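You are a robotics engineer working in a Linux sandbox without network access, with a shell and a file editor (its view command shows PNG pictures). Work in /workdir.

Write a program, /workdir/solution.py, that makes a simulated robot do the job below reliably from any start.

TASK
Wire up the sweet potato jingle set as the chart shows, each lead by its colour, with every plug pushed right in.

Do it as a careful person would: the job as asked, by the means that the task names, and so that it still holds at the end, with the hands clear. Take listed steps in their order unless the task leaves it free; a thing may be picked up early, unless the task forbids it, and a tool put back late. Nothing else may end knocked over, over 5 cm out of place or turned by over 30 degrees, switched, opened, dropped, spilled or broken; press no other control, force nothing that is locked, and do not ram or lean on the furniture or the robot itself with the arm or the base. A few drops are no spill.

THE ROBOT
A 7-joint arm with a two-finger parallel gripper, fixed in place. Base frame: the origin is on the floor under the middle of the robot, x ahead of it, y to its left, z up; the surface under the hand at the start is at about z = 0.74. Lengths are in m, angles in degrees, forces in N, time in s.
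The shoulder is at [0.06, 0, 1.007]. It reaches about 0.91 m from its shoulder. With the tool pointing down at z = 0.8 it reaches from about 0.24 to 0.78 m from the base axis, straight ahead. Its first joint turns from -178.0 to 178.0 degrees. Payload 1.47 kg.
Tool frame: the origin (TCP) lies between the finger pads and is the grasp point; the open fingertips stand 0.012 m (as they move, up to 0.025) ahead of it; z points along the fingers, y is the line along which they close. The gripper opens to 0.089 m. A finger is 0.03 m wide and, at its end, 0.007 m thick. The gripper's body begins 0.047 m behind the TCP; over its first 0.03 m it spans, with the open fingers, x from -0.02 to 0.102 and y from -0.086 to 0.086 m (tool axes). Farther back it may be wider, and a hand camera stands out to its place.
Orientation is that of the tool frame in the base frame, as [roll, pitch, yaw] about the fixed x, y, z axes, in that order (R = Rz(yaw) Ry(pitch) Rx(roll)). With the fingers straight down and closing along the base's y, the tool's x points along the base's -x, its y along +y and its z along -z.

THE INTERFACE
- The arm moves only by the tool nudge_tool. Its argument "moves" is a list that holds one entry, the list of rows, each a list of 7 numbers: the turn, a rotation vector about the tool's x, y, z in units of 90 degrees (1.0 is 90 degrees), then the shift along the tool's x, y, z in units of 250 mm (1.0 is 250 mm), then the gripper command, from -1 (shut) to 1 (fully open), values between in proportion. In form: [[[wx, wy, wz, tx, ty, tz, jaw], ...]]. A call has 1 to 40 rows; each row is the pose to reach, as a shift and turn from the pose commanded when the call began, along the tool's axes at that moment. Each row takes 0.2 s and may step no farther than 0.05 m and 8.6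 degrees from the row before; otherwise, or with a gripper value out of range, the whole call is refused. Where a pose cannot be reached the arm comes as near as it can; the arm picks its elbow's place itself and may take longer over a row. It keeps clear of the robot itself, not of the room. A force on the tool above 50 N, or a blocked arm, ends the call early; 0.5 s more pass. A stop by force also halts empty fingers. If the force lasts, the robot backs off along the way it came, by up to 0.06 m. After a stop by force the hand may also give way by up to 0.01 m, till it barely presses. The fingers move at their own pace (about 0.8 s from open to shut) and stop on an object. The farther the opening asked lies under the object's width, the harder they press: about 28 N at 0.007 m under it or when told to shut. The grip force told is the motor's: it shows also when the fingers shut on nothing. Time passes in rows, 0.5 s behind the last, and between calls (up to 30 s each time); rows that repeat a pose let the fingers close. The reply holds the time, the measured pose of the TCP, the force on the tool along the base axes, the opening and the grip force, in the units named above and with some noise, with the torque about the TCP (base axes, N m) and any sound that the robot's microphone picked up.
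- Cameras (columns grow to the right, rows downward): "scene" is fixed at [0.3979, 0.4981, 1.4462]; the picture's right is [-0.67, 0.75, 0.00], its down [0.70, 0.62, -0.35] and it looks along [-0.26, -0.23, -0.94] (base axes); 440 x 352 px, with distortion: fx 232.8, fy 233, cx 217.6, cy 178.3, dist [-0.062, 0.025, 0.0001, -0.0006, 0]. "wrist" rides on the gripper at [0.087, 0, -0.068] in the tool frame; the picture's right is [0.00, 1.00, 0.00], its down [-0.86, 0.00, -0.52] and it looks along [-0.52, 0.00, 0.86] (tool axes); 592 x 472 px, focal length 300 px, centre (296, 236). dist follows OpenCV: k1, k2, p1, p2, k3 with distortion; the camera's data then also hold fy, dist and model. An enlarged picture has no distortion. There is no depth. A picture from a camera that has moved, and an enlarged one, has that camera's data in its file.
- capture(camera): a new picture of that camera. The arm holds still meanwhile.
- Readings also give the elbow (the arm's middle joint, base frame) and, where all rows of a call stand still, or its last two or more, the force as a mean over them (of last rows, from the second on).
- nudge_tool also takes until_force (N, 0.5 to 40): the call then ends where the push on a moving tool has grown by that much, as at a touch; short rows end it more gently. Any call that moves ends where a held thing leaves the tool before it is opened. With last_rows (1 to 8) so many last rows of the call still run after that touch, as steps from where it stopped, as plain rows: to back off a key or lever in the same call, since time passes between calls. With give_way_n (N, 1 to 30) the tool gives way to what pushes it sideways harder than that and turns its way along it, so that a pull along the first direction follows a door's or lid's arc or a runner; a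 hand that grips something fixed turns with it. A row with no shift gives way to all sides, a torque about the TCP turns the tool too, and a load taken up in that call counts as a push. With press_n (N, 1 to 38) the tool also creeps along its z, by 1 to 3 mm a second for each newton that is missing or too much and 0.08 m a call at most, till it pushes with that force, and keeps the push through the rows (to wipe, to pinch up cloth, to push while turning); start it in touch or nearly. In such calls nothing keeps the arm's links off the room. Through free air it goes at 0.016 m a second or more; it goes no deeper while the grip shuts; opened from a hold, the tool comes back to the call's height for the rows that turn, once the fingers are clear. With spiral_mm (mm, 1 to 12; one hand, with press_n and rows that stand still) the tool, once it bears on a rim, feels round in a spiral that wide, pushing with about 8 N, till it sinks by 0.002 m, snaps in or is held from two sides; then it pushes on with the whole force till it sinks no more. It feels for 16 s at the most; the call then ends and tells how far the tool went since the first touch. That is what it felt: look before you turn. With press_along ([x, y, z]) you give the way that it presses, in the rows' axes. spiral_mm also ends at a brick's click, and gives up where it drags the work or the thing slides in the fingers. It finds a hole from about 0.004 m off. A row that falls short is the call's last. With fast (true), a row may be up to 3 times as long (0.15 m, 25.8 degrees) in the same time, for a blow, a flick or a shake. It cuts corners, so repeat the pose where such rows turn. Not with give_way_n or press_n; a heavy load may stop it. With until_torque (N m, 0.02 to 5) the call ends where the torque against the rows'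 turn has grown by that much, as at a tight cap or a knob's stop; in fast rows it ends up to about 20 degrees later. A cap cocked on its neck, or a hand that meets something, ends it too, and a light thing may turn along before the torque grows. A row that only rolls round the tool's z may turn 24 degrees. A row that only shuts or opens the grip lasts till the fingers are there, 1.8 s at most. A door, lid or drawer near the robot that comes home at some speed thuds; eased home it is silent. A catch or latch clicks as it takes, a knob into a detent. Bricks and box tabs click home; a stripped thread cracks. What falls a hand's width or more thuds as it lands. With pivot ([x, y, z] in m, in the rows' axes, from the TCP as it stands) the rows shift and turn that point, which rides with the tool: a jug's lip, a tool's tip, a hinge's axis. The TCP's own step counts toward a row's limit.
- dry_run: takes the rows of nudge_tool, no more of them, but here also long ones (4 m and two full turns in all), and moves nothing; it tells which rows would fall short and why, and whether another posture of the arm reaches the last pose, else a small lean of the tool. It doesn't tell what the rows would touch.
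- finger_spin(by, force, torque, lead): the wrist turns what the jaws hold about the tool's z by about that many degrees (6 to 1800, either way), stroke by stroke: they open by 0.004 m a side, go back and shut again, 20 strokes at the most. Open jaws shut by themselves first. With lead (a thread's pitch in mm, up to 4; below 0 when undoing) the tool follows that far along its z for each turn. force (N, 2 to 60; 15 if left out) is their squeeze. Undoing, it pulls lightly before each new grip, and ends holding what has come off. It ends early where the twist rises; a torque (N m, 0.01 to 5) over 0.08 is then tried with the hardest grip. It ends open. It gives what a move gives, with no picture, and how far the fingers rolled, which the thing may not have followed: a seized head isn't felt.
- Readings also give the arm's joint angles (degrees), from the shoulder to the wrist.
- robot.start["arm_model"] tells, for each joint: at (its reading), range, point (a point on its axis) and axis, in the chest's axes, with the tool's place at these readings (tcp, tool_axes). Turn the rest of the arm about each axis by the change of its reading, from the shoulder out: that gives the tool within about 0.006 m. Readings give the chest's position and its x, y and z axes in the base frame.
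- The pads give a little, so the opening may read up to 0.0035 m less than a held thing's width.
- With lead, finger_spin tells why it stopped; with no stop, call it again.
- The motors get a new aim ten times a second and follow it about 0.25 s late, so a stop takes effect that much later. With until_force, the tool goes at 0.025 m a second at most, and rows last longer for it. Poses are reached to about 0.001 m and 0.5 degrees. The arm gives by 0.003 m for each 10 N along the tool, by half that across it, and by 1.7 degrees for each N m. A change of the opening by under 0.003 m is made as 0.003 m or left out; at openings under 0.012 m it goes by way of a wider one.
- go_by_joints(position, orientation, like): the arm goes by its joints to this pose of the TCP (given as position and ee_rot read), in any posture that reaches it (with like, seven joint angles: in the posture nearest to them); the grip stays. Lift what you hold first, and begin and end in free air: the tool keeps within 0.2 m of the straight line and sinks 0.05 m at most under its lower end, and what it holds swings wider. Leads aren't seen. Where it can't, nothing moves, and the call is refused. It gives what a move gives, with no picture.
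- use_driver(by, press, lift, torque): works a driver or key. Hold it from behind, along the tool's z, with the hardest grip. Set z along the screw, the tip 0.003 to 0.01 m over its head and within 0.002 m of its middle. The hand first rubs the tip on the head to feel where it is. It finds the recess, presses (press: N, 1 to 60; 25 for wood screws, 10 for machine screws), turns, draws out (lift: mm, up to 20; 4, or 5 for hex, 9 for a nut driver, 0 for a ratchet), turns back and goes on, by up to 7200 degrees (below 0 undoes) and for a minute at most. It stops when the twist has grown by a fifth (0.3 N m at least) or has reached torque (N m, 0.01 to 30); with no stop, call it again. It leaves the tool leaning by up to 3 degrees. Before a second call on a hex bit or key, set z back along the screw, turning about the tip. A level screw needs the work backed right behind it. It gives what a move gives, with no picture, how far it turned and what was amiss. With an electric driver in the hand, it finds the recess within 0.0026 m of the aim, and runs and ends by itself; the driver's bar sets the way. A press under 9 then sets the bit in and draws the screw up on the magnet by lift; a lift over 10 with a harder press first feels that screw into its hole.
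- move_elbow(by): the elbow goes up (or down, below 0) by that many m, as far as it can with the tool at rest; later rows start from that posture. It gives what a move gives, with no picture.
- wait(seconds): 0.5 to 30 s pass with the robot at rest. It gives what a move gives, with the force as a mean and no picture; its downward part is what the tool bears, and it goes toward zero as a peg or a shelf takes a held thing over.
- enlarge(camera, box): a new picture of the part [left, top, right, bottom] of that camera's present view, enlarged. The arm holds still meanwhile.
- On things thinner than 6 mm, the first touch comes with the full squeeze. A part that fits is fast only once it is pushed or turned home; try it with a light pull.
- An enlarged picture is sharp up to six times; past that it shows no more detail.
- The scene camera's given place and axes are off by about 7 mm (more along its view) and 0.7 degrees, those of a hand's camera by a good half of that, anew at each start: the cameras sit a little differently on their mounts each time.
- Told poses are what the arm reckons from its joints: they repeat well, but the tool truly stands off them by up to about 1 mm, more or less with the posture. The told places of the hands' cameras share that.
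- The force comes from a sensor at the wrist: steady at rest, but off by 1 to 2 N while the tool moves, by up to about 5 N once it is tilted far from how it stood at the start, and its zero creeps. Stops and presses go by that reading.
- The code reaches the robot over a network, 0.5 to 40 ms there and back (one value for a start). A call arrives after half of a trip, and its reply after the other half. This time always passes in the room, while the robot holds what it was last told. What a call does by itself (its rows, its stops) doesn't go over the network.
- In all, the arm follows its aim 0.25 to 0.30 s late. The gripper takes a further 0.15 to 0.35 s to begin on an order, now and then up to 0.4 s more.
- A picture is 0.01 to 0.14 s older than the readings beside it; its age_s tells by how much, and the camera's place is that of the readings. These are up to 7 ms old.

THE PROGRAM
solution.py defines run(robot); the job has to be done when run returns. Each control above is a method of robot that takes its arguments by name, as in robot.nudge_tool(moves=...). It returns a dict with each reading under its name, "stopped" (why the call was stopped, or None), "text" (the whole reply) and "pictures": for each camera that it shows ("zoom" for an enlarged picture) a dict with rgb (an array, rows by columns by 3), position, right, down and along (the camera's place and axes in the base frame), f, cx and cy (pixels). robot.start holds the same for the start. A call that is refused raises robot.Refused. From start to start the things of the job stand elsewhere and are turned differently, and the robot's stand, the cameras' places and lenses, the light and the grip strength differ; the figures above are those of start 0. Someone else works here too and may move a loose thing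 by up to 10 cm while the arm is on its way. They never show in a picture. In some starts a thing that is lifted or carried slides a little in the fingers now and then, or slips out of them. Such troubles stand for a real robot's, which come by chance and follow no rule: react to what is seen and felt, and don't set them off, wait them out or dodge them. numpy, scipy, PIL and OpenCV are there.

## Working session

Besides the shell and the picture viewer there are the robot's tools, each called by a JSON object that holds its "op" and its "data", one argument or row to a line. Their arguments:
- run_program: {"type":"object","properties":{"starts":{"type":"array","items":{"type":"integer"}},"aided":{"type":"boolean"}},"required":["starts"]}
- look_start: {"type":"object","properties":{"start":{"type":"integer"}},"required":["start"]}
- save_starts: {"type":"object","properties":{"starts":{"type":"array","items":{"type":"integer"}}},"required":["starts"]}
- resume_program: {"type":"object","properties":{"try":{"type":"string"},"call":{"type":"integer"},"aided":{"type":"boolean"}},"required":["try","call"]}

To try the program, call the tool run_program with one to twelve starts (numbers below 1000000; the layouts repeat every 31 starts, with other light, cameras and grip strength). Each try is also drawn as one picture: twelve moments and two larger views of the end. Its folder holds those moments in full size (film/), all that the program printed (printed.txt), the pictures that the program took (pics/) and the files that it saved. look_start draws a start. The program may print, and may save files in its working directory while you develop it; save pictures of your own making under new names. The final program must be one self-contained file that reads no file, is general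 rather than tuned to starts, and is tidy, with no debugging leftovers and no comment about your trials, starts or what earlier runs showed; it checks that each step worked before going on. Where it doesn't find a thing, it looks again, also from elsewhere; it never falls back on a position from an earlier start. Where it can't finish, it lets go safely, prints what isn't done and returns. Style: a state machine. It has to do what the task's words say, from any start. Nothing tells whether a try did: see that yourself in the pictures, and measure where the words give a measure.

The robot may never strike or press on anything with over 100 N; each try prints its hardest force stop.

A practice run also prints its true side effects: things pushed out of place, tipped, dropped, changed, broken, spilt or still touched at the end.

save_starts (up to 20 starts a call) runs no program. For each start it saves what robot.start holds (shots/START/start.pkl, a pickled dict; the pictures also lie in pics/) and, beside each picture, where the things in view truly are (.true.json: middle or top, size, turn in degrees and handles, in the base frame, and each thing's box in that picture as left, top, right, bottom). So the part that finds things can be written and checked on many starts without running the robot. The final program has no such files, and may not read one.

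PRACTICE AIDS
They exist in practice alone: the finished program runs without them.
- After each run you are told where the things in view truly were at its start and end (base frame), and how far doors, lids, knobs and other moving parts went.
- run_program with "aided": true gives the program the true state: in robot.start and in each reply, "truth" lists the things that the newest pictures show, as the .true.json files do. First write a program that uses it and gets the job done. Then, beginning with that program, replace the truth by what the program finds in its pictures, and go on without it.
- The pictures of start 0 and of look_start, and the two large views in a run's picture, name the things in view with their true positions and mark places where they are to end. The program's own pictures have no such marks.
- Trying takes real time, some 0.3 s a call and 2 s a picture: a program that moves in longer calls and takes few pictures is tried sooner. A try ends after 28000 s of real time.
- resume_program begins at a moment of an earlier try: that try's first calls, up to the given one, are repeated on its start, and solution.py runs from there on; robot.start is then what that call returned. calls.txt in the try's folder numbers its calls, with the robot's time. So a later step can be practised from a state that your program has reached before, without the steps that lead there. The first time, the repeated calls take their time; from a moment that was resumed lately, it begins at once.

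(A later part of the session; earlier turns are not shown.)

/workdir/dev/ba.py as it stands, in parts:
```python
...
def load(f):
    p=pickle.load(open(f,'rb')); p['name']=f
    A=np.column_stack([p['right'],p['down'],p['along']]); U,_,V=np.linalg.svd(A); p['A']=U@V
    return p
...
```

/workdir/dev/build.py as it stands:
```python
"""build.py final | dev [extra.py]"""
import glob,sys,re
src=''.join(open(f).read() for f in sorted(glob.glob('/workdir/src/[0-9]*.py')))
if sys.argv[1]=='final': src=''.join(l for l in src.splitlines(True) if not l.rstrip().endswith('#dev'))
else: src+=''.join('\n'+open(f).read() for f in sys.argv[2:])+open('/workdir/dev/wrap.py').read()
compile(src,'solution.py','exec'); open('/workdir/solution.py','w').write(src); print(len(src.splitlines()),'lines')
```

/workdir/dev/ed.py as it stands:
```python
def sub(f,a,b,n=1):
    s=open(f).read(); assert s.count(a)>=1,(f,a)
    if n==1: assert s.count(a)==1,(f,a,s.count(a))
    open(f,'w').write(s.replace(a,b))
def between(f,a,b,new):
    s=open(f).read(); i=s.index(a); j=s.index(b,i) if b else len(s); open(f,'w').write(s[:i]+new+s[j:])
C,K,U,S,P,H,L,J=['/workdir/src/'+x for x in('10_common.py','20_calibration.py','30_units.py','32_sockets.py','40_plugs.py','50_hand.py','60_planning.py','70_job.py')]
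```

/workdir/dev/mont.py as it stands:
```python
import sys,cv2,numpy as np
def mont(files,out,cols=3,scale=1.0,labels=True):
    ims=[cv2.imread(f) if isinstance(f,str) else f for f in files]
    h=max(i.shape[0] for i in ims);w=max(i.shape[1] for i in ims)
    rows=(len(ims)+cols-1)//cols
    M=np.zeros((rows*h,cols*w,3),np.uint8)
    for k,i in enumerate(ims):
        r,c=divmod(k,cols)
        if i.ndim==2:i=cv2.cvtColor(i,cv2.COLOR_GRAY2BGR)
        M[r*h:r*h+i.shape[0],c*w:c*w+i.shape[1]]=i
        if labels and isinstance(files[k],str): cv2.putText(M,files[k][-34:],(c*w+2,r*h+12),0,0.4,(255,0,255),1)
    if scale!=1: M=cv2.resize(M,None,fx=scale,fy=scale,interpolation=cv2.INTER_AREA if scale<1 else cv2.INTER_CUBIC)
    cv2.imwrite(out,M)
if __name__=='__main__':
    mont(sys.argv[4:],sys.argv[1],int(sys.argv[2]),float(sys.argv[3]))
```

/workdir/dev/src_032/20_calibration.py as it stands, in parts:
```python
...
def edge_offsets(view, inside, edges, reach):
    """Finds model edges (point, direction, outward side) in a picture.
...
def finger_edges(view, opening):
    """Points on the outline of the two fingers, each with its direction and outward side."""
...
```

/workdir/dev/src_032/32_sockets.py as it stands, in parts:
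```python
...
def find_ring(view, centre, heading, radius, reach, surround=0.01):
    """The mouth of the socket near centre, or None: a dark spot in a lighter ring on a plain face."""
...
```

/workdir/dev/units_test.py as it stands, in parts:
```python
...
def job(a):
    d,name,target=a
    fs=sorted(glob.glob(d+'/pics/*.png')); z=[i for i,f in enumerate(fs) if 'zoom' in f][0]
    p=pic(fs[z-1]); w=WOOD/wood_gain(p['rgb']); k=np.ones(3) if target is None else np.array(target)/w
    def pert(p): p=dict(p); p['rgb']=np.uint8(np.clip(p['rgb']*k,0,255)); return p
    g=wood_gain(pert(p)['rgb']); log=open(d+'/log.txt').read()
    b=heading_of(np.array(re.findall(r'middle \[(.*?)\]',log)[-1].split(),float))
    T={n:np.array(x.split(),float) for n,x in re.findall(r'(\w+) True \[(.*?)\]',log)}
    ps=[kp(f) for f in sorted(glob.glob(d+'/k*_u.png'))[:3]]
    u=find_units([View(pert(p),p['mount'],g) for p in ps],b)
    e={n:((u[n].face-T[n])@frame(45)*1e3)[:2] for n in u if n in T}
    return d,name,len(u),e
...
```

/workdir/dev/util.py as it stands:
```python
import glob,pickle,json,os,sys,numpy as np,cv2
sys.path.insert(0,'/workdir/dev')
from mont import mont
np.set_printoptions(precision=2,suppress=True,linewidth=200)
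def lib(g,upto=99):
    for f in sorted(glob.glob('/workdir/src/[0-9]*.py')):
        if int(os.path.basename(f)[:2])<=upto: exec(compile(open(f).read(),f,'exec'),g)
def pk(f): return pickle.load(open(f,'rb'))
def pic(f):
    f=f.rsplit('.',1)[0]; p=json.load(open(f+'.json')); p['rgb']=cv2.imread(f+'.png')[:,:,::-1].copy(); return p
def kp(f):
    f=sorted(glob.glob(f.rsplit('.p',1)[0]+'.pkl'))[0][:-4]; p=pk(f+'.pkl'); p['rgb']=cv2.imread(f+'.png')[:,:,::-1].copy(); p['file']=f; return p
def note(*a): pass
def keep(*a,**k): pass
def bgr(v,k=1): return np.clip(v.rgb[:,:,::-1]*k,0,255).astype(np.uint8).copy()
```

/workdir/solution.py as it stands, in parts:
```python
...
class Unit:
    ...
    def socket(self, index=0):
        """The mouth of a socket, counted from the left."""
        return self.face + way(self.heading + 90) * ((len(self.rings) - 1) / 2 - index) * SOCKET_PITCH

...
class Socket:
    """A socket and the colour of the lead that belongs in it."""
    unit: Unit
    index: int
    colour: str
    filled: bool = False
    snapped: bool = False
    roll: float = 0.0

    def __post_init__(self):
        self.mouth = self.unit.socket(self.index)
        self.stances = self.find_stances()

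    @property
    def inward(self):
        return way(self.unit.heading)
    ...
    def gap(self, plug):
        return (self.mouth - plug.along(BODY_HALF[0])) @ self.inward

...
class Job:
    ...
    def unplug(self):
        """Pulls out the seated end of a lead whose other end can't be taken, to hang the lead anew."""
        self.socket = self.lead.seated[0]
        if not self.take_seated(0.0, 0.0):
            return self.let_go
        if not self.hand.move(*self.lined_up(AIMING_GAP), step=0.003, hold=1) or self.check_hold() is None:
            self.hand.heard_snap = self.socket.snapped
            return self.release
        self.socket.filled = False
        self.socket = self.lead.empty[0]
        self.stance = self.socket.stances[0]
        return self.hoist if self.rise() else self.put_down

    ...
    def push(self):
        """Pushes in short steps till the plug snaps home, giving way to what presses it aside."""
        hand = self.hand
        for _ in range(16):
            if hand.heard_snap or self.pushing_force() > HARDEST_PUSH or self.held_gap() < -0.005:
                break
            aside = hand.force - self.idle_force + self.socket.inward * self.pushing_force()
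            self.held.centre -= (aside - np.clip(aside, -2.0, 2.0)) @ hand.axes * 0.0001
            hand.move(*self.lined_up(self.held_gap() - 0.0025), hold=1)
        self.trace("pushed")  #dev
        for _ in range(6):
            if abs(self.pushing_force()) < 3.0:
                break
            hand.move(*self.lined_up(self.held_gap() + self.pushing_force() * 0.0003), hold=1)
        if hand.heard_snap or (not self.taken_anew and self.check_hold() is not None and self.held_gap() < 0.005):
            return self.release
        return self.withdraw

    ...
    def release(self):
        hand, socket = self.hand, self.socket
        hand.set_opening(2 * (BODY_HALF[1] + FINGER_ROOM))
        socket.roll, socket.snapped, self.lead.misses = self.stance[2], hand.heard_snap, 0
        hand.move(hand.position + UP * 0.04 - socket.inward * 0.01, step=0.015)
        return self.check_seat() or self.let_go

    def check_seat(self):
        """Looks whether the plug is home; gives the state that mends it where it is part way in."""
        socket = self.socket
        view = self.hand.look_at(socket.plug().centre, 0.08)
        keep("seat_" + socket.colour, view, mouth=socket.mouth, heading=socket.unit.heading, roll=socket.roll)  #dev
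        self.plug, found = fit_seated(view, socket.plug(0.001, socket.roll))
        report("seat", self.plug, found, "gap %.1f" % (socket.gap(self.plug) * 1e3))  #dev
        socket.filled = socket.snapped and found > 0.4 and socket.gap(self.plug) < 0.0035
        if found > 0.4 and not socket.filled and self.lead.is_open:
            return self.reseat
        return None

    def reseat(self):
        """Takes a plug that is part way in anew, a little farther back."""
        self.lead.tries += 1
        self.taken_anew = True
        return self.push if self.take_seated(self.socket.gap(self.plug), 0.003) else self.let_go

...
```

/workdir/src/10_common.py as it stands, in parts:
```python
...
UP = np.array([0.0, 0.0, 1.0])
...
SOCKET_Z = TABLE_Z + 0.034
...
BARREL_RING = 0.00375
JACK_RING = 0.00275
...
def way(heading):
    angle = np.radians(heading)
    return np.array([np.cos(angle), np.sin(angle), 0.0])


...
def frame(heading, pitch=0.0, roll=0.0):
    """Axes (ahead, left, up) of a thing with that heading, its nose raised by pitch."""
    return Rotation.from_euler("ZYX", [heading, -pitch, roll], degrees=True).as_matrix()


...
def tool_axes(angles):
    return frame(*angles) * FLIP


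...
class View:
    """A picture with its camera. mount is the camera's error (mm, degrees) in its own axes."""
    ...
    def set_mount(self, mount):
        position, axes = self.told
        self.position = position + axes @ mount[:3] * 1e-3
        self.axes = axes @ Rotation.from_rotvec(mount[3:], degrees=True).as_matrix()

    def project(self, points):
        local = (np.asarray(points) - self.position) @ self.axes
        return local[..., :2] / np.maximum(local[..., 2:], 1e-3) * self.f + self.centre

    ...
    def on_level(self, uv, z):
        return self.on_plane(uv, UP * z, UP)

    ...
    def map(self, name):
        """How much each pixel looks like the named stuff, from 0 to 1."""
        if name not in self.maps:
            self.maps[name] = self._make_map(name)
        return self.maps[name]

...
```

View /tmp/m.png

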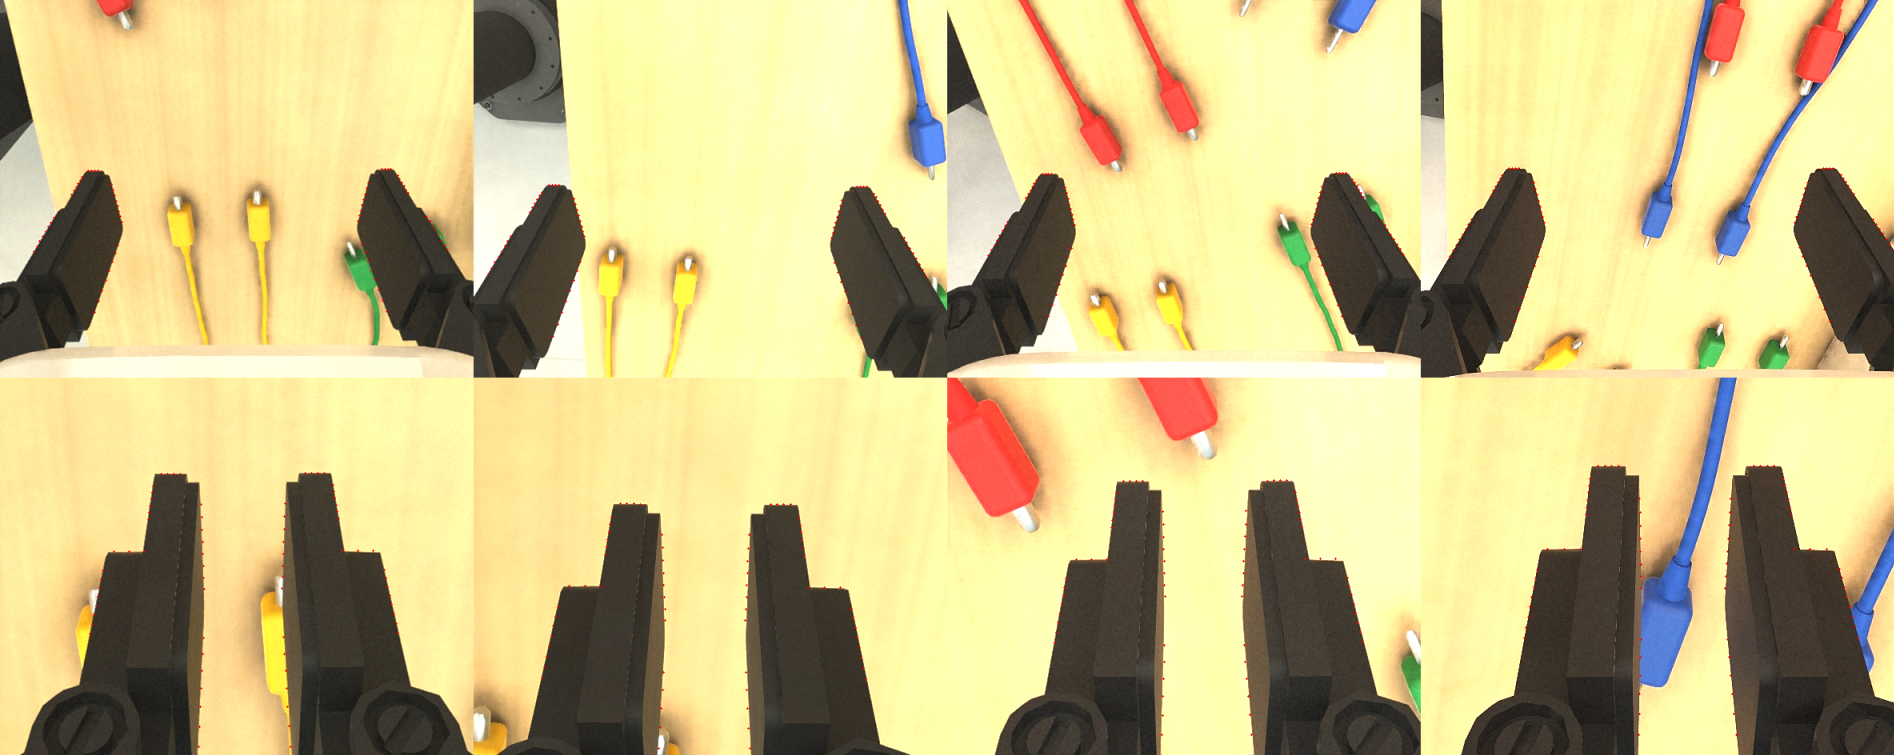

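```bash
cd /workdir && cat > /tmp/a.py <<'E'
import sys; sys.path.insert(0,'/workdir/dev')
from util import *
import re
lib(globals(),40)
def refit(shots,mount,bias=False):
    spread=np.array([3,3,5,.3,.3,.3,.3,.3,.2 if bias else 1e-3]); x=np.r_[mount,0,0,0]
    for reach in (3,):
        seen=[]
        for v,w in shots:
            v.set_mount(x[:6]); e=finger_edges(v,w); uv,n,fo=edge_offsets(v,v.map('finger'),e,reach)
            P=e[fo,0]; seen.append((v,P,uv,n,np.sign((P-v.tcp)@v.tool_axes[:,1])[:,None]*v.tool_axes[:,1]*.5e-3))
        def mis(t):
            parts=[]
            for i,(v,P,uv,n,s) in enumerate(seen):
                v.set_mount(t[:6]); parts.append((((v.project(P+s*t[6+i])-uv)*n).sum(1)+t[8])*2000/v.f)
            return np.concatenate(parts+[t/spread])
        x=least_squares(mis,x,loss='soft_l1',max_nfev=30).x
    return x
for d in sorted(glob.glob('runs/02[016]_*')+glob.glob('runs/032_*')):
    full=open(d+'/log.txt').read()
    ring=[float(x) for x in re.findall(r'! ring \[.*?\] \[ *(-?[\d.]+)',full)]
    if not ring: continue
    fs=[f for f in sorted(glob.glob(d+'/pics/*.png')) if 'zoom' in f][:2]
    log=full.split('== calibrate')[1].split('mount')[0]
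    ws=[float(x)*1e-3 for x in re.findall(r' w([\d.]+)',log)][-2:]
    k=kp(d+'/k001_u.png'); g=k['gain']; m=k['mount']; shots=[(View(pic(f),gain=g),w) for f,w in zip(fs,ws)]
    x=refit(shots,m); y=refit(shots,m,True)
    print('%-13s'%d[5:],'ring %5.1f'%np.median(ring),'w %.1f %.1f'%(ws[0]*1e3,ws[1]*1e3),'m',m[1:4],'d',(x[:6]-m)[1:4],x[6:8],'d2',(y[:6]-m)[1:4],y[6:])
E
python3 /tmp/a.py | sort -k3 -n
```

```text
026_start71   ring  -3.5 w 88.8 13.5 m [  1.02 -10.13   0.28] d [ 0.46 -0.11  0.23] [-0.09  0.25] d2 [ 0.36 -0.21  0.2 ] [0.02 0.27 0.06]
021_start22   ring  -3.0 w 88.8 13.5 m [-3.16 -4.68 -0.32] d [ 0.44 -0.12  0.23] [-0.1   0.24] d2 [ 0.52 -0.05  0.26] [-0.19  0.22 -0.05]
032_start138  ring  -2.6 w 88.8 13.6 m [  1.53 -10.24  -0.02] d [ 0.25 -0.2   0.14] [0.04 0.18] d2 [0.45 0.02 0.2 ] [-0.2   0.12 -0.13]
021_start16   ring  -1.0 w 88.9 13.6 m [  1.12 -10.3   -0.12] d [ 0.33 -0.11  0.17] [-0.05  0.21] d2 [ 0.34 -0.1   0.17] [-0.07  0.21 -0.01]
032_start120  ring  -0.8 w 88.7 13.9 m [3.82 1.84 0.05] d [ 0.4  -0.07  0.22] [-0.11  0.18] d2 [ 0.25 -0.21  0.17] [0.06 0.22 0.1 ]
026_start65   ring  -0.7 w 88.9 13.6 m [-1.94  4.37 -0.46] d [ 0.31 -0.11  0.18] [-0.06  0.22] d2 [ 0.36 -0.06  0.2 ] [-0.12  0.21 -0.04]
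026_start67   ring  -0.7 w 88.9 13.7 m [-0.73 -5.71  0.21] d [0.66 0.34 0.3 ] [-0.53 -0.01] d2 [0.42 0.12 0.22] [-0.27  0.05  0.13]
032_start179  ring  -0.6 w 88.9 14.0 m [ 1.51 -6.47 -0.31] d [0.48 0.02 0.24] [-0.21  0.11] d2 [0.51 0.04 0.25] [-0.24  0.11 -0.02]
021_start23   ring  -0.5 w 88.8 13.9 m [-0.6  -2.43  0.41] d [-0.05 -0.15 -0.01] [0.13 0.06] d2 [0.13 0.02 0.05] [-0.07  0.01 -0.11]
020_start58   ring  -0.4 w 88.8 13.7 m [-1.25  0.91 -0.26] d [-0.2  -0.6  -0.04] [0.56 0.22] d2 [ 0.24 -0.19  0.11] [ 0.04  0.1  -0.29]
032_start137  ring  -0.4 w 88.9 13.6 m [-3.1  -4.43 -0.13] d [ 0.2  -0.64  0.17] [0.39 0.29] d2 [ 0.6  -0.19  0.29] [-0.11  0.17 -0.27]
020_start46   ring  -0.3 w 88.8 13.7 m [ 4.07  3.11 -0.2 ] d [ 0.05 -0.21  0.05] [0.13 0.12] d2 [ 0.09 -0.18  0.06] [ 0.09  0.11 -0.02]
021_start19   ring  -0.3 w 88.8 14.1 m [0.56 2.06 0.19] d [-0.12  0.43 -0.11] [-0.28 -0.3 ] d2 [-0.24  0.33 -0.15] [-0.15 -0.26  0.08]
020_start38   ring  -0.2 w 88.8 13.6 m [-1.77  0.09  0.13] d [0.44 0.18 0.21] [-0.34 -0.01] d2 [0.26 0.03 0.15] [-0.14  0.04  0.11]
021_start17   ring  -0.2 w 88.8 13.7 m [ 1.65  4.13 -0.31] d [0.44 0.16 0.23] [-0.32  0.01] d2 [0.28 0.   0.17] [-0.12  0.06  0.11]
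021_start28   ring  -0.2 w 88.8 13.9 m [ 2.72 -7.39 -0.26] d [-0.1  -0.19 -0.04] [0.19 0.06] d2 [ 0.05 -0.06  0.02] [ 0.03  0.02 -0.08]
032_start111  ring  -0.2 w 88.7 14.0 m [ 2.39  2.07 -0.07] d [0.32 0.07 0.17] [-0.2   0.04] d2 [ 0.06 -0.17  0.07] [0.11 0.11 0.18]
032_start89   ring  -0.2 w 88.7 13.9 m [ 2.62 -2.6  -0.4 ] d [0.37 0.06 0.19] [-0.19  0.05] d2 [ 0.15 -0.14  0.1 ] [0.05 0.11 0.13]
020_start42   ring  -0.1 w 89.0 14.1 m [-3.42 -0.05  0.02] d [-0.09  0.04 -0.05] [ 0.01 -0.04] d2 [0.18 0.3  0.04] [-0.3  -0.12 -0.18]
026_start66   ring  -0.1 w 88.9 14.1 m [ 2.73  1.03 -0.05] d [-0.07 -0.26 -0.02] [0.23 0.1 ] d2 [0.19 0.02 0.07] [-0.1   0.02 -0.2 ]
032_start161  ring  -0.1 w 88.7 13.6 m [ 0.07 -3.04 -0.02] d [0.32 0.01 0.17] [-0.16  0.11] d2 [ 0.11 -0.2   0.09] [0.08 0.16 0.14]
021_start49   ring   0.0 w 88.8 14.5 m [0.9  0.3  0.35] d [-0.33 -0.23 -0.15] [0.32 0.04] d2 [ 0.01  0.09 -0.04] [-0.07 -0.06 -0.23]
026_start62   ring   0.0 w 88.8 14.3 m [-1.18 -3.29 -0.06] d [0.2  0.24 0.08] [-0.26 -0.06] d2 [-0.02  0.03  0.  ] [-0.01 -0.    0.14]
026_start68   ring   0.0 w 88.7 14.0 m [-1.17  1.12  0.45] d [-0.23  0.11 -0.13] [ 0.02 -0.18] d2 [-0.27  0.08 -0.15] [ 0.07 -0.16  0.03]
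026_start80   ring   0.0 w 88.8 14.0 m [ 3.99 10.17  0.43] d [-0.36  0.02 -0.22] [ 0.15 -0.1 ] d2 [-0.28  0.11 -0.19] [ 0.02 -0.13 -0.09]
032_start153  ring   0.1 w 89.0 14.4 m [ 1.02 -7.27  0.06] d [0.09 0.1  0.04] [-0.11 -0.02] d2 [0.12 0.13 0.05] [-0.14 -0.03 -0.02]
020_start40   ring   0.2 w 88.9 14.0 m [4.78 1.37 0.26] d [-0.4  -0.2  -0.21] [ 0.33 -0.04] d2 [-0.22  0.02 -0.14] [ 0.07 -0.1  -0.15]
021_start8    ring   0.2 w 88.7 13.9 m [ 0.12 -0.95  0.1 ] d [-0.08 -0.11 -0.03] [0.12 0.04] d2 [-0.01 -0.04 -0.01] [ 0.04  0.02 -0.05]
021_start24   ring   0.3 w 88.7 13.9 m [-1.31  6.53  0.19] d [-0.28  0.05 -0.16] [ 0.09 -0.09] d2 [-0.17  0.16 -0.12] [-0.05 -0.12 -0.09]
021_start26   ring   0.3 w 88.8 13.9 m [-3.23  5.36  0.43] d [-0.04  0.09 -0.03] [-0.05 -0.06] d2 [-0.1   0.03 -0.05] [ 0.03 -0.04  0.05]
026_start64   ring   0.3 w 88.9 14.3 m [-0.52  4.76  0.28] d [-0.55 -0.43 -0.24] [0.49 0.19] d2 [-0.04  0.09 -0.07] [-0.21  0.02 -0.44]
026_start69   ring   0.3 w 88.8 13.7 m [0.73 5.57 0.31] d [-0.25  0.08 -0.15] [ 0.06 -0.13] d2 [-0.16  0.16 -0.12] [-0.05 -0.16 -0.07]
026_start92   ring   0.4 w 88.8 13.7 m [-2.64 -2.94  0.11] d [0.39 0.05 0.19] [-0.21  0.04] d2 [ 0.14 -0.19  0.11] [0.07 0.11 0.16]
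020_start44   ring   0.5 w 88.7 13.9 m [ 0.59  4.44 -0.08] d [-0.3  -0.07 -0.16] [ 0.18 -0.03] d2 [-0.23 -0.01 -0.13] [ 0.1  -0.05 -0.05]
021_start61   ring   0.5 w 88.9 14.4 m [  3.16 -10.07   0.23] d [ 0.01  0.43 -0.02] [-0.32 -0.15] d2 [-0.1   0.32 -0.06] [-0.2  -0.12  0.06]
026_start73   ring   0.5 w 88.8 14.0 m [-1.62 -6.54  0.36] d [ 0.02  0.37 -0.02] [-0.29 -0.13] d2 [-0.26  0.1  -0.12] [ 0.02 -0.05  0.17]
032_start183  ring   0.5 w 88.7 13.9 m [ 0.4  -2.07  0.68] d [ 0.06  0.38 -0.  ] [-0.32 -0.13] d2 [-0.24  0.13 -0.11] [-0.01 -0.06  0.18]
032_start68   ring   0.6 w 88.7 14.0 m [-1.13  1.1   0.48] d [-0.27  0.13 -0.16] [ 0.03 -0.17] d2 [-0.32  0.09 -0.17] [ 0.08 -0.16  0.03]
020_start32   ring   0.8 w 88.9 14.4 m [ 0.26 -7.87  0.33] d [-0.17  0.13 -0.09] [-0.03 -0.1 ] d2 [-0.12  0.17 -0.08] [-0.07 -0.11 -0.02]
020_start45   ring   0.8 w 88.8 14.0 m [ 3.32  4.75 -0.16] d [-0.13  0.21 -0.09] [-0.11 -0.17] d2 [-0.22  0.13 -0.12] [ 0.   -0.15  0.07]
021_start21   ring   0.9 w 88.8 14.1 m [ 3.35  0.2  -0.01] d [-0.19  0.27 -0.12] [-0.13 -0.21] d2 [-0.31  0.17 -0.17] [ 0.01 -0.18  0.08]
```

```bash
cd /workdir && cat > /tmp/a.py <<'E'
import sys; sys.path.insert(0,'/workdir/dev')
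from util import *
import re
lib(globals(),40)
for d in sorted(glob.glob('runs/02[016]_*')+glob.glob('runs/03[23]_*')):
    log=open(d+'/log.txt').read()
    ring=[float(x) for x in re.findall(r'! ring \[.*?\] \[ *(-?[\d.]+)',log)]
    T=np.array([np.array(x.split(),float) for n,x in re.findall(r'(\w+) True \[(.*?)\]',log)])
    if len(T)<5: continue
    dep=((T@way(45)+.025)%.05-.025)*1e3
    ages=[json.load(open(f)).get('age_s',np.nan) for f in glob.glob(d+'/pics/*zoom.json')]
    P=[float(x) for x in re.findall(r'! pushed \[ *(-?[\d.]+)',log)]; S=len(re.findall('! spiral',log))
    print('%-13s'%d[5:],'%5.1f'%np.median(dep),'ring %5.1f'%(np.median(ring) if ring else np.nan),'pushed %.1f'%(np.median(P) if P else np.nan),'spirals',S,'age %.2f'%np.median(ages),'f %.0f'%json.load(open(d+'/pics/000_wrist.json'))['f'])
E
python3 /tmp/a.py | sort -k2 -n | (head -12; echo ...; ) ; python3 /tmp/a.py | sort -k2 -n | tail -14
```

```text
033_start105   -2.8 ring   nan pushed nan spirals 0 age 0.04 f 300
026_start62    -2.7 ring   0.0 pushed 1.4 spirals 0 age 0.04 f 300
026_start80    -2.4 ring   0.0 pushed 0.7 spirals 0 age 0.03 f 300
033_start175   -2.4 ring   nan pushed nan spirals 0 age 0.11 f 300
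032_start120   -2.2 ring  -0.8 pushed 0.8 spirals 0 age 0.08 f 300
020_start40    -2.1 ring   0.2 pushed 0.7 spirals 2 age 0.03 f 300
021_start24    -1.9 ring   0.3 pushed 0.9 spirals 1 age 0.04 f 300
021_start21    -1.8 ring   0.9 pushed 1.1 spirals 1 age 0.04 f 300
026_start73    -1.7 ring   0.5 pushed -0.3 spirals 3 age 0.03 f 300
033_start164   -1.7 ring   nan pushed nan spirals 0 age 0.04 f 300
020_start45    -1.6 ring   0.8 pushed 0.3 spirals 1 age 0.08 f 300
032_start138   -1.6 ring  -2.6 pushed 2.9 spirals 0 age 0.08 f 300
...
021_start26    -0.1 ring   0.3 pushed -0.1 spirals 3 age 0.03 f 300
032_start137    0.0 ring  -0.4 pushed -0.1 spirals 2 age 0.03 f 300
020_start46     0.3 ring  -0.3 pushed 0.1 spirals 1 age 0.03 f 300
033_start104    0.3 ring   nan pushed nan spirals 0 age 0.03 f 300
033_start174    0.3 ring   nan pushed nan spirals 0 age 0.08 f 300
033_start100    0.4 ring   nan pushed nan spirals 0 age 0.10 f 300
021_start8      0.5 ring   0.2 pushed 0.0 spirals 3 age 0.03 f 300
026_start71     0.5 ring  -3.5 pushed 2.3 spirals 0 age 0.09 f 300
032_start161    0.6 ring  -0.1 pushed -0.3 spirals 3 age 0.03 f 300
026_start67     0.7 ring  -0.7 pushed -0.1 spirals 2 age 0.03 f 300
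032_start179    0.9 ring  -0.6 pushed 0.1 spirals 2 age 0.11 f 300
020_start58     1.4 ring  -0.4 pushed -0.4 spirals 3 age 0.03 f 300
032_start153    1.8 ring   0.1 pushed -1.4 spirals 4 age 0.03 f 300
021_start17     2.0 ring  -0.2 pushed -0.3 spirals 5 age 0.03 f 300
```

```bash
cd /workdir && cat > /tmp/a.py <<'E'
import sys; sys.path.insert(0,'/workdir/dev')
from util import *
import re
lib(globals(),40)
rows=[]
for d in ('runs/032_start138','runs/026_start71','runs/032_start179'):
    ims=[]
    for f in sorted(glob.glob(d+'/k*_held_*.png'))[:4]:
        p=kp(f); v=View(p,p['mount'],p['gain']); im=bgr(v,1.3); R=BARREL_RING if 'red' in f or 'yellow' in f else JACK_RING
        m=find_ring(v,p['mouth'],45,R,.004,.0064); print(f,p['mouth']*1e3,(m-p['mouth'])@frame(45)*1e3,(v.position-m)@frame(45)*1e3)
        for c,col in ((p['mouth'],(0,0,255)),(m,(0,255,0))):
            for a in range(0,360,30): cv2.circle(im,tuple(int(round(x)) for x in v.project(c+R*(way(135)*np.cos(np.radians(a))+UP*np.sin(np.radians(a))))),1,col,-1)
        ims.append(im[:,100:500])
    rows.append(np.hstack(ims))
cv2.imwrite('/tmp/m.png',np.vstack(rows[:2]))
E
python3 /tmp/a.py; grep -B8 -A22 "k013_held" runs/032_start138/log.txt | cut -c1-170
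```

```text
runs/032_start138/k014_held_red.png [143.89 702.38 774.  ] [-1.83  0.25  0.  ] [-134.55   -0.49   93.86]
runs/032_start138/k020_held_red.png [337.6  509.75 774.  ] [-2.71  0.24  0.  ] [-139.49   -0.28   89.62]
runs/032_start138/k026_held_blue.png [532.26 313.81 774.  ] [-2.56 -0.44  0.  ] [-156.04    1.09   71.4 ]
runs/032_start138/k032_held_blue.png [404.6 442.4 774. ] [-2.63 -0.5   0.  ] [-138.57  -17.09   87.83]
runs/026_start71/k014_held_yellow.png [739.52 180.44 774.  ] [-4.09 -0.13  0.  ] [-157.8    -3.15   65.7 ]
runs/026_start71/k020_held_yellow.png [546.48 374.34 774.  ] [-3.26 -0.55  0.  ] [-137.64   -2.24   89.25]
runs/026_start71/k026_held_green.png [350.48 569.17 774.  ] [-3.03  0.02  0.  ] [-152.94   -4.43   72.86]
runs/026_start71/k032_held_green.png [479.08 441.3  774.  ] [-3.68  0.24  0.  ] [-141.09    2.25   86.05]
runs/032_start179/k014_held_red.png [110.03 739.84 774.  ] [-1.66  0.17  0.  ] [-133.49   -9.83   92.82]
runs/032_start179/k020_held_red.png [303.01 546.02 774.  ] [-0.66  1.    0.  ] [-140.43    2.79   89.8 ]
runs/032_start179/k026_held_green.png [209.71 641.81 774.  ] [-2.58  0.23  0.  ] [-151.95    1.77   74.3 ]
runs/032_start179/k032_held_green.png [336.67 512.5  774.  ] [-0.43  0.22  0.  ] [-141.42    3.58   89.01]
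```

View /tmp/m.png

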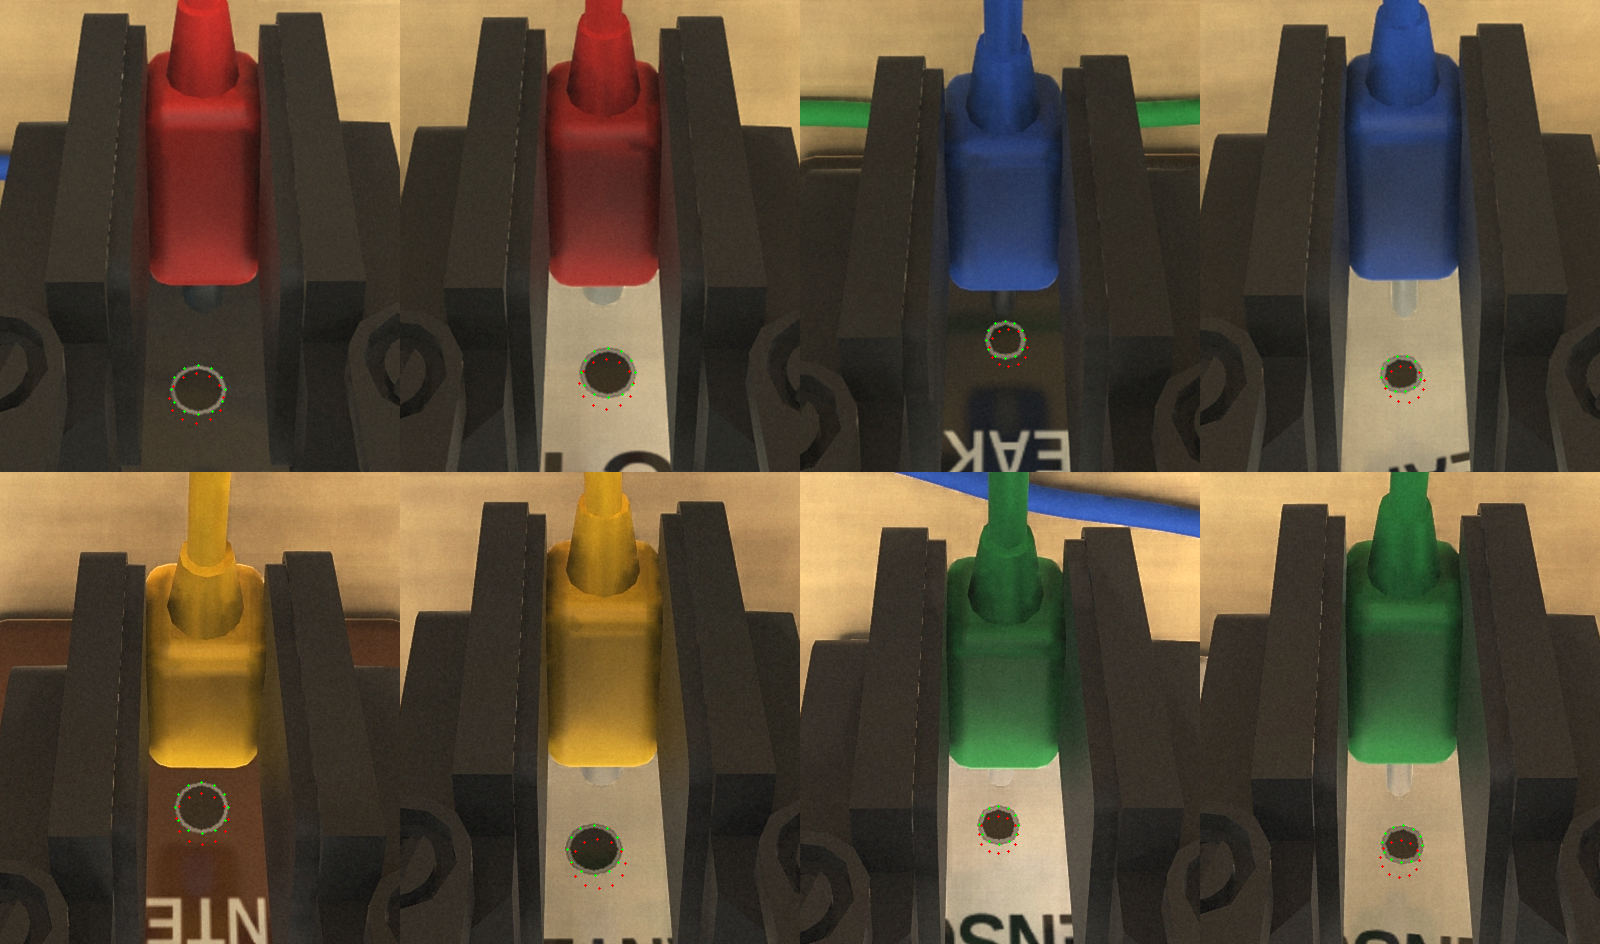

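```bash
cd /workdir && cat > /tmp/a.py <<'E'
import sys; sys.path.insert(0,'/workdir/dev')
from util import *
import re
lib(globals(),40)
for d in sorted(glob.glob('runs/02[016]_*')+glob.glob('runs/032_*')):
    out=[]
    for f in sorted(glob.glob(d+'/k*_held_*.png')):
        p=kp(f); v=View(p,p['mount'],p['gain']); e=finger_edges(v,p['width']); uv,n,fo=edge_offsets(v,v.map('finger'),e,20)
        r=np.full(len(e),np.nan); r[fo]=((v.project(e[fo,0])-uv)*n).sum(1)*125/v.f; r=r.reshape(2,-1)
        out.append((np.nanmedian(r[:,:4]),(np.nanmedian(r[0,4:10])-np.nanmedian(r[1,4:10]))/2))
    if out: o=np.array(out); print('%-13s'%d[5:],o[:8,0].round(1),np.nanmedian(o[:,1]).round(1))
E
python3 -W ignore /tmp/a.py
```

```text
020_start32   [nan -0.  0. -0. -0. -0.  0. -0.] -0.0
020_start38   [0.  0.  0.  0.  0.1 0.  nan 0. ] 0.0
020_start40   [-0.1  nan -0.1 -0.4 -0.5  nan -0.1 -0.1] 0.0
020_start42   [-0. -0. -0. -0. nan -0. -0. -0.] 0.0
020_start44   [-0.  -0.  -0.   nan -0.1 -0.  -0.  -0. ] -0.0
020_start45   [ nan  nan -0.3  nan -0.   nan -0.   nan] 0.0
020_start46   [ 0. nan nan nan  0. nan  0. nan] 0.0
020_start58   [-0.  -0.  -0.1 -0.  -0.  -0.  -0.  -0. ] 0.0
021_start16   [nan nan 0.  nan 0.  nan 0.1 nan] -0.0
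021_start17   [0.1 nan 0.  nan 0.  nan 0.  nan] 0.0
021_start19   [ 0. -0. -0. -0. -0. -0.  0. -0.] 0.0
021_start21   [-0. nan -0. nan -0. -0. -0. nan] -0.0
021_start22   [-0.6  nan  0.1  0.  -0.2  nan  0.1  nan] -0.0
021_start23   [-1.2 -0.   nan -0.  -0.  -0.  -0.  -0. ] 0.0
021_start24   [ 0.  0.  0. -0.  0.  0. -0. -0.] -0.0
021_start26   [ 0.  0.  0.  0.  0.  0. -0.  0.] -0.0
021_start28   [-0. nan -0. nan -0. nan -0. nan] 0.0
021_start49   [-0.1 -0.1 -0.1 -0.  -0.  -0.  -0.  -0. ] 0.0
021_start61   [-0. -0. -0. -0. -0. -0. -0. -0.] 0.0
021_start8    [ 0. nan -0.  0.  0. nan nan  0.] -0.0
026_start62   [-0.   nan  0.   nan -0.   0.   0.1  0.1] 0.0
026_start64   [-0. -0. -0. -0. -0. -0. -0. -0.] -0.0
026_start65   [nan nan 0.  nan 0.  nan 0.  0.2] -0.1
026_start66   [-0.   nan -0.1  nan -0.   nan -0.   nan] 0.0
026_start67   [0.  0.  0.  0.1 0.1 0.1 0.  0. ] 0.0
026_start68   [-0. -0. -0. -0. -0.  0. -0.  0.] 0.0
026_start69   [nan -0. -0. -0. -0. -0. -0. -0.] 0.0
026_start71   [0.1 0.1 0.1 0.1 0.1 0.1 nan nan] 0.0
026_start73   [-0.  0. nan -0. -0. -0.  0.  0.] -0.0
026_start80   [-0.  -0.1 -0.1 -0.  -0.  -0.  -0.  -0. ] -0.0
026_start92   [0.1 0.1 0.1 0.  0.  0.  0.  0. ] 0.0
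032_start111  [0.1 nan 0.1 nan 0.1 0.1 0.1 0.1] 0.0
032_start120  [0.1 nan 0.1 0.1 0.1 nan 0.1 nan] -0.1
032_start137  [-0. nan nan nan  0. -0. -0. nan] 0.0
032_start138  [nan nan  0. -0.  0. nan  0. nan] 0.0
032_start153  [-0. nan nan -0. nan -0. -0. -0.] -0.0
032_start161  [0.  0.1 0.  0.1 0.  nan 0.1 0. ] 0.1
032_start179  [nan nan 0.1 nan 0.  nan 0.  nan] -0.0
032_start183  [0.1 0.  0.  0.  0.  0.  0.1 0. ] 0.0
032_start68   [-0. -0.  0. -0. -0. -0. -0.  0.] 0.0
032_start89   [-0. nan  0.  0. -0.  0. -0. nan] -0.0
```

```bash
cd /workdir && cat > /tmp/a.py <<'E'
import glob,re,numpy as np
np.set_printoptions(precision=1,suppress=True,linewidth=200)
D=[]
for d in sorted(glob.glob('runs/02[016]_*')+glob.glob('runs/032_*')):
    log=open(d+'/log.txt').read()
    if '== review' not in log: continue
    a,b=log.rsplit('== review',1)
    g=lambda s:[(np.array(p.split(),float),float(x)) for p,x in re.findall(r'> seat \w+ \[(.*?)\].*gap (-?[\d.]+)',s)]
    A=g(a)
    for p,x in g(b):
        y=[y for q,y in A if np.linalg.norm(p-q)<.02][-1]; D.append(x-y)
D=np.array(D); print(len(D),D.mean(),D.std(),np.sort(D)[-12:],np.sort(D)[:5])
E
python3 /tmp/a.py; ls runs/032_start138/film | head -20; cat runs/032_start138/printed.txt; tail -3 runs/032_start138/calls.txt; ls runs | tail -5; grep -h "! pushed" runs/032_start138/log.txt runs/026_start71/log.txt runs/032_start153/log.txt
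```

```text
328 0.1399390243902439 0.5603972860687269 [1.1 1.1 1.2 1.2 1.2 1.2 1.3 1.4 1.4 1.4 1.6 1.7] [-1.7 -1.6 -1.2 -1.2 -1.1]
00_0s.png
01_24s.png
02_64s.png
03_100s.png
04_155s.png
05_204s.png
06_270s.png
07_352s.png
08_441s.png
09_555s.png
10_698s.png
11_820s.png
364 814.9 s nudge_tool
365 818.4 s go_by_joints
366 819.9 s nudge_tool
033_start158
033_start164
033_start174
033_start175
033_start195
! pushed [ 1.3  0.  -1.1] [-0. -0. -0.] [-9. -3. -1.] True
! pushed [ 2.3  0.1 -0.4] [-0. -0.  0.] [-9. -1.  1.] True
! pushed [ 8.  -0.2  0.5] [ 0.  1. -0.] [-20.   2.   1.] True
! pushed [ 3.1 -0.2 -1.5] [-0. -0. 12.] [-17.  -3.   2.] True
! pushed [ 2.4 -0.  -0.5] [ 0. -0. -0.] [-14.  -2.  -4.] True
! pushed [ 3.1 -0.1 -0.7] [0. 0. 0.] [-13.  -2.   2.] True
! pushed [ 4.9 -0.  -0.6] [-0.  0. -0.] [-19.   1.   1.] True
! pushed [ 2.7 -0.3 -0.9] [ 0. -0.  8.] [-9. -3.  2.] True
! pushed [ 3.5  0.2 -0.2] [ 0.  0. -0.] [-9.  3.  2.] True
! pushed [ 1.  -0.1 -0.3] [-0. -0.  0.] [-14.   1.   3.] True
! pushed [ 2.3  0.2 -0.5] [-0.  0. -0.] [-10.  -0.   1.] True
! pushed [ 1.7  0.1 -0.6] [ 0.  0. -4.] [-11.   1.   3.] True
! pushed [ 3.3 -0.4 -0.9] [-0.  0.  0.] [-17.   3.   1.] True
! pushed [ 3.2  0.3 -0.5] [-0. -0.  4.] [-21.   0.  -1.] True
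! pushed [ 2.9  0.1 -0.4] [ 0.  0. -0.] [-9. -2.  1.] True
! pushed [1.1 0.1 0.8] [-0. -0.  0.] [-9. -2.  4.] True
! pushed [ 2.2 -0.1 -0.5] [ 0. -0. -4.] [-14.  -3.  -2.] True
! pushed [-1.5 -0.1 -0.1] [-0.  0.  0.] [-9.  3.  4.] True
! pushed [-0.9 -0.  -0.4] [ 0. -0.  4.] [-8. -2.  3.] True
! pushed [-0.1  0.8 -1.1] [ 0. -0.  0.] [-14.  -2.   3.] True
! pushed [ 1.7  0.4 -0.8] [ 0.  0. -0.] [-40.  -2.   2.] False
! pushed [-1.4  0.1 -0.3] [0. 0. 0.] [-11.  -1.   6.] True
! pushed [-2.1  0.1 -1.4] [ 0.  0. -0.] [-16.  -2.   5.] True
! pushed [-0.8 -0.2 -1. ] [-0. -0. -0.] [-17.  -0.   2.] True
! pushed [-2.   0.  -1.4] [ 0.  0. -0.] [-15.   1.   4.] True
! pushed [-3.6 -0.2 -1.1] [ 0. -0.  8.] [-16.  -1.   4.] True
```

```bash
cd /workdir && cat > /tmp/a.py <<'E'
import sys; sys.path.insert(0,'/workdir/dev')
from util import *
import re
lib(globals(),40)
def refit(shots,mount,sw=.3,sb=1e-3):
    spread=np.array([3,3,5,.3,.3,.3,sw[0],sw[1],sb]); x=np.r_[mount,0,0,0]
    seen=[]
    for v,w in shots:
        v.set_mount(x[:6]); e=finger_edges(v,w); uv,n,fo=edge_offsets(v,v.map('finger'),e,3)
        P=e[fo,0]; seen.append((v,P,uv,n,np.sign((P-v.tcp)@v.tool_axes[:,1])[:,None]*v.tool_axes[:,1]*.5e-3))
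    def mis(t):
        parts=[]
        for i,(v,P,uv,n,s) in enumerate(seen):
            v.set_mount(t[:6]); parts.append((((v.project(P+s*t[6+i])-uv)*n).sum(1)+t[8])*2000/v.f)
        return np.concatenate(parts+[t/spread])
    return least_squares(mis,x,loss='soft_l1',max_nfev=30).x[:6]
OUT=[]
for d in sorted(glob.glob('runs/02[016]_*')+glob.glob('runs/032_*')):
    full=open(d+'/log.txt').read()
    if '! ring' not in full: continue
    fs=[f for f in sorted(glob.glob(d+'/pics/*.png')) if 'zoom' in f][:2]
    log=full.split('== calibrate')[1].split('mount')[0]
    ws=[float(x)*1e-3 for x in re.findall(r' w([\d.]+)',log)][-2:]
    k=kp(d+'/k001_u.png'); g=k['gain']; m=k['mount']; shots=[(View(pic(f),gain=g),w) for f,w in zip(fs,ws)]
    M=[m,refit(shots,m,(.3,.3)),refit(shots,m,(.3,.3),.2),refit(shots,m,(.1,.4),.2),refit(shots,m,(1e-3,.4))]; D=[]
    for f in sorted(glob.glob(d+'/k*_held_*.png'))[:8]:
        p=kp(f); v=View(p,m,g); R=BARREL_RING if 'red' in f or 'yellow' in f else JACK_RING
        c=find_ring(v,p['mouth'],45,R,.004,.0064)
        if c is None: continue
        uv=v.project(c); row=[]
        for mm in M: v.set_mount(mm); row.append(((v.on_level(uv,SOCKET_Z)@way(45)+.025)%.05-.025)*1e3)
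        D.append(row)
    OUT.append(np.median(D,0)); print(d[5:],OUT[-1])
print(np.mean(OUT,0),np.std(OUT,0))
E
python3 /tmp/a.py | tail -22
```

```text
026_start62 [-2.65 -2.95 -2.74 -2.73 -2.65]
026_start64 [-0.84 -0.05 -0.55 -0.42 -0.96]
026_start65 [-1.   -1.35 -1.39 -1.32 -1.26]
026_start66 [-0.09  0.07 -0.18 -0.12 -0.21]
026_start67 [ 0.28 -0.58 -0.37 -0.24  0.01]
026_start68 [-0.36 -0.03  0.02 -0.03 -0.05]
026_start69 [-0.5  -0.24 -0.33 -0.3  -0.32]
026_start71 [-2.81 -3.22 -3.14 -3.14 -3.12]
026_start73 [-1.09 -1.23 -0.96 -0.97 -0.95]
026_start80 [-2.1  -1.6  -1.68 -1.7  -1.86]
026_start92 [ 0.11 -0.31 -0.1  -0.14 -0.14]
032_start111 [-1.04 -1.57 -1.28 -1.35 -1.3 ]
032_start120 [-2.61 -3.07 -2.93 -2.96 -2.92]
032_start137 [-0.55 -0.58 -0.92 -0.86 -0.93]
032_start138 [-3.63 -3.79 -3.95 -3.86 -3.84]
032_start153 [1.94 1.81 1.78 1.86 1.94]
032_start161 [ 0.41 -0.    0.19  0.15  0.16]
032_start179 [ 0.03 -0.55 -0.58 -0.46 -0.33]
032_start183 [-0.9  -1.09 -0.79 -0.79 -0.75]
032_start68 [0.06 0.36 0.41 0.35 0.32]
032_start89 [-0.74 -1.21 -0.98 -1.01 -0.97]
[-0.72 -0.77 -0.78 -0.76 -0.76] [1.23 1.3  1.27 1.27 1.26]
```

```bash
cd /workdir && cat > /tmp/e.py <<'E'
import sys; sys.path.insert(0,'/workdir/dev')
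from ed import *
sub(L,'''    """A socket and the colour of the lead that belongs in it."""''','''    """A socket and the colour of its lead. Its plug counts as home while it shows less than widest_gap."""''')
sub(L,"    snapped: bool = False\n","    widest_gap: float = -np.inf\n")
sub(J,"            self.hand.heard_snap = self.socket.snapped\n","")
sub(J,'''        if hand.heard_snap or (not self.taken_anew''','''        self.socket.widest_gap = 0.005 if hand.heard_snap else -np.inf
        if hand.heard_snap or (not self.taken_anew''')
sub(J,"socket.roll, socket.snapped, self.lead.misses = self.stance[2], hand.heard_snap, 0","socket.roll, self.lead.misses = self.stance[2], 0")
between(J,'''        socket.filled = socket.snapped and''','''    def reseat''','''        socket.filled = found > 0.4 and socket.gap(self.plug) < socket.widest_gap
        if socket.filled:
            socket.widest_gap = min(socket.widest_gap, socket.gap(self.plug) + 0.0023)
        return self.reseat if found > 0.4 and not socket.filled and self.lead.is_open else None

''')
E
python3 /tmp/e.py; python3 dev/build.py final; awk 'length>120{print FILENAME":"FNR": "length}' solution.py; python3 -m pyflakes solution.py 2>&1 | head; python3 - <<'E'
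import re,collections
s=open('/workdir/solution.py').read()
c=collections.Counter(re.findall(r'[A-Za-z_]\w*',s))
names=set(re.findall(r'def (\w+)',s))|set(re.findall(r'\b([A-Z][A-Z_]+)\b',s))|set(re.findall(r'self\.(\w+)',s))
print([n for n in names if c[n]<2])
E
grep -n "#" solution.py
```

```text
1527 lines
solution.py:1076: 122
solution.py:1358: 121
solution.py:1370: 121
python3.13: No module named pyflakes
['YZ', 'INTER_LINEAR', 'MORPH_OPEN', 'run', 'TCP', 'MORPH_CLOSE', '__post_init__']
64:# ---------------------------------------------------------------- geometry
104:# ---------------------------------------------------------------- pictures
210:        return ramp(total, 320, 260) * ramp((r - g) / total, 0.09, 0.14)  # brown
226:# ---------------------------------------------------------------- the hand's camera
293:# ---------------------------------------------------------------- units and chart
501:# ---------------------------------------------------------------- plugs
683:# ---------------------------------------------------------------- the hand
836:# ---------------------------------------------------------------- planning
1047:# ---------------------------------------------------------------- the job
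1063:    # -- getting about
1085:    # -- learning the scene
1163:    # -- choosing and taking a plug
1276:    # -- moving a lead
1352:    # -- freeing a lead
1405:    # -- plugging in
1501:    # -- ending
```

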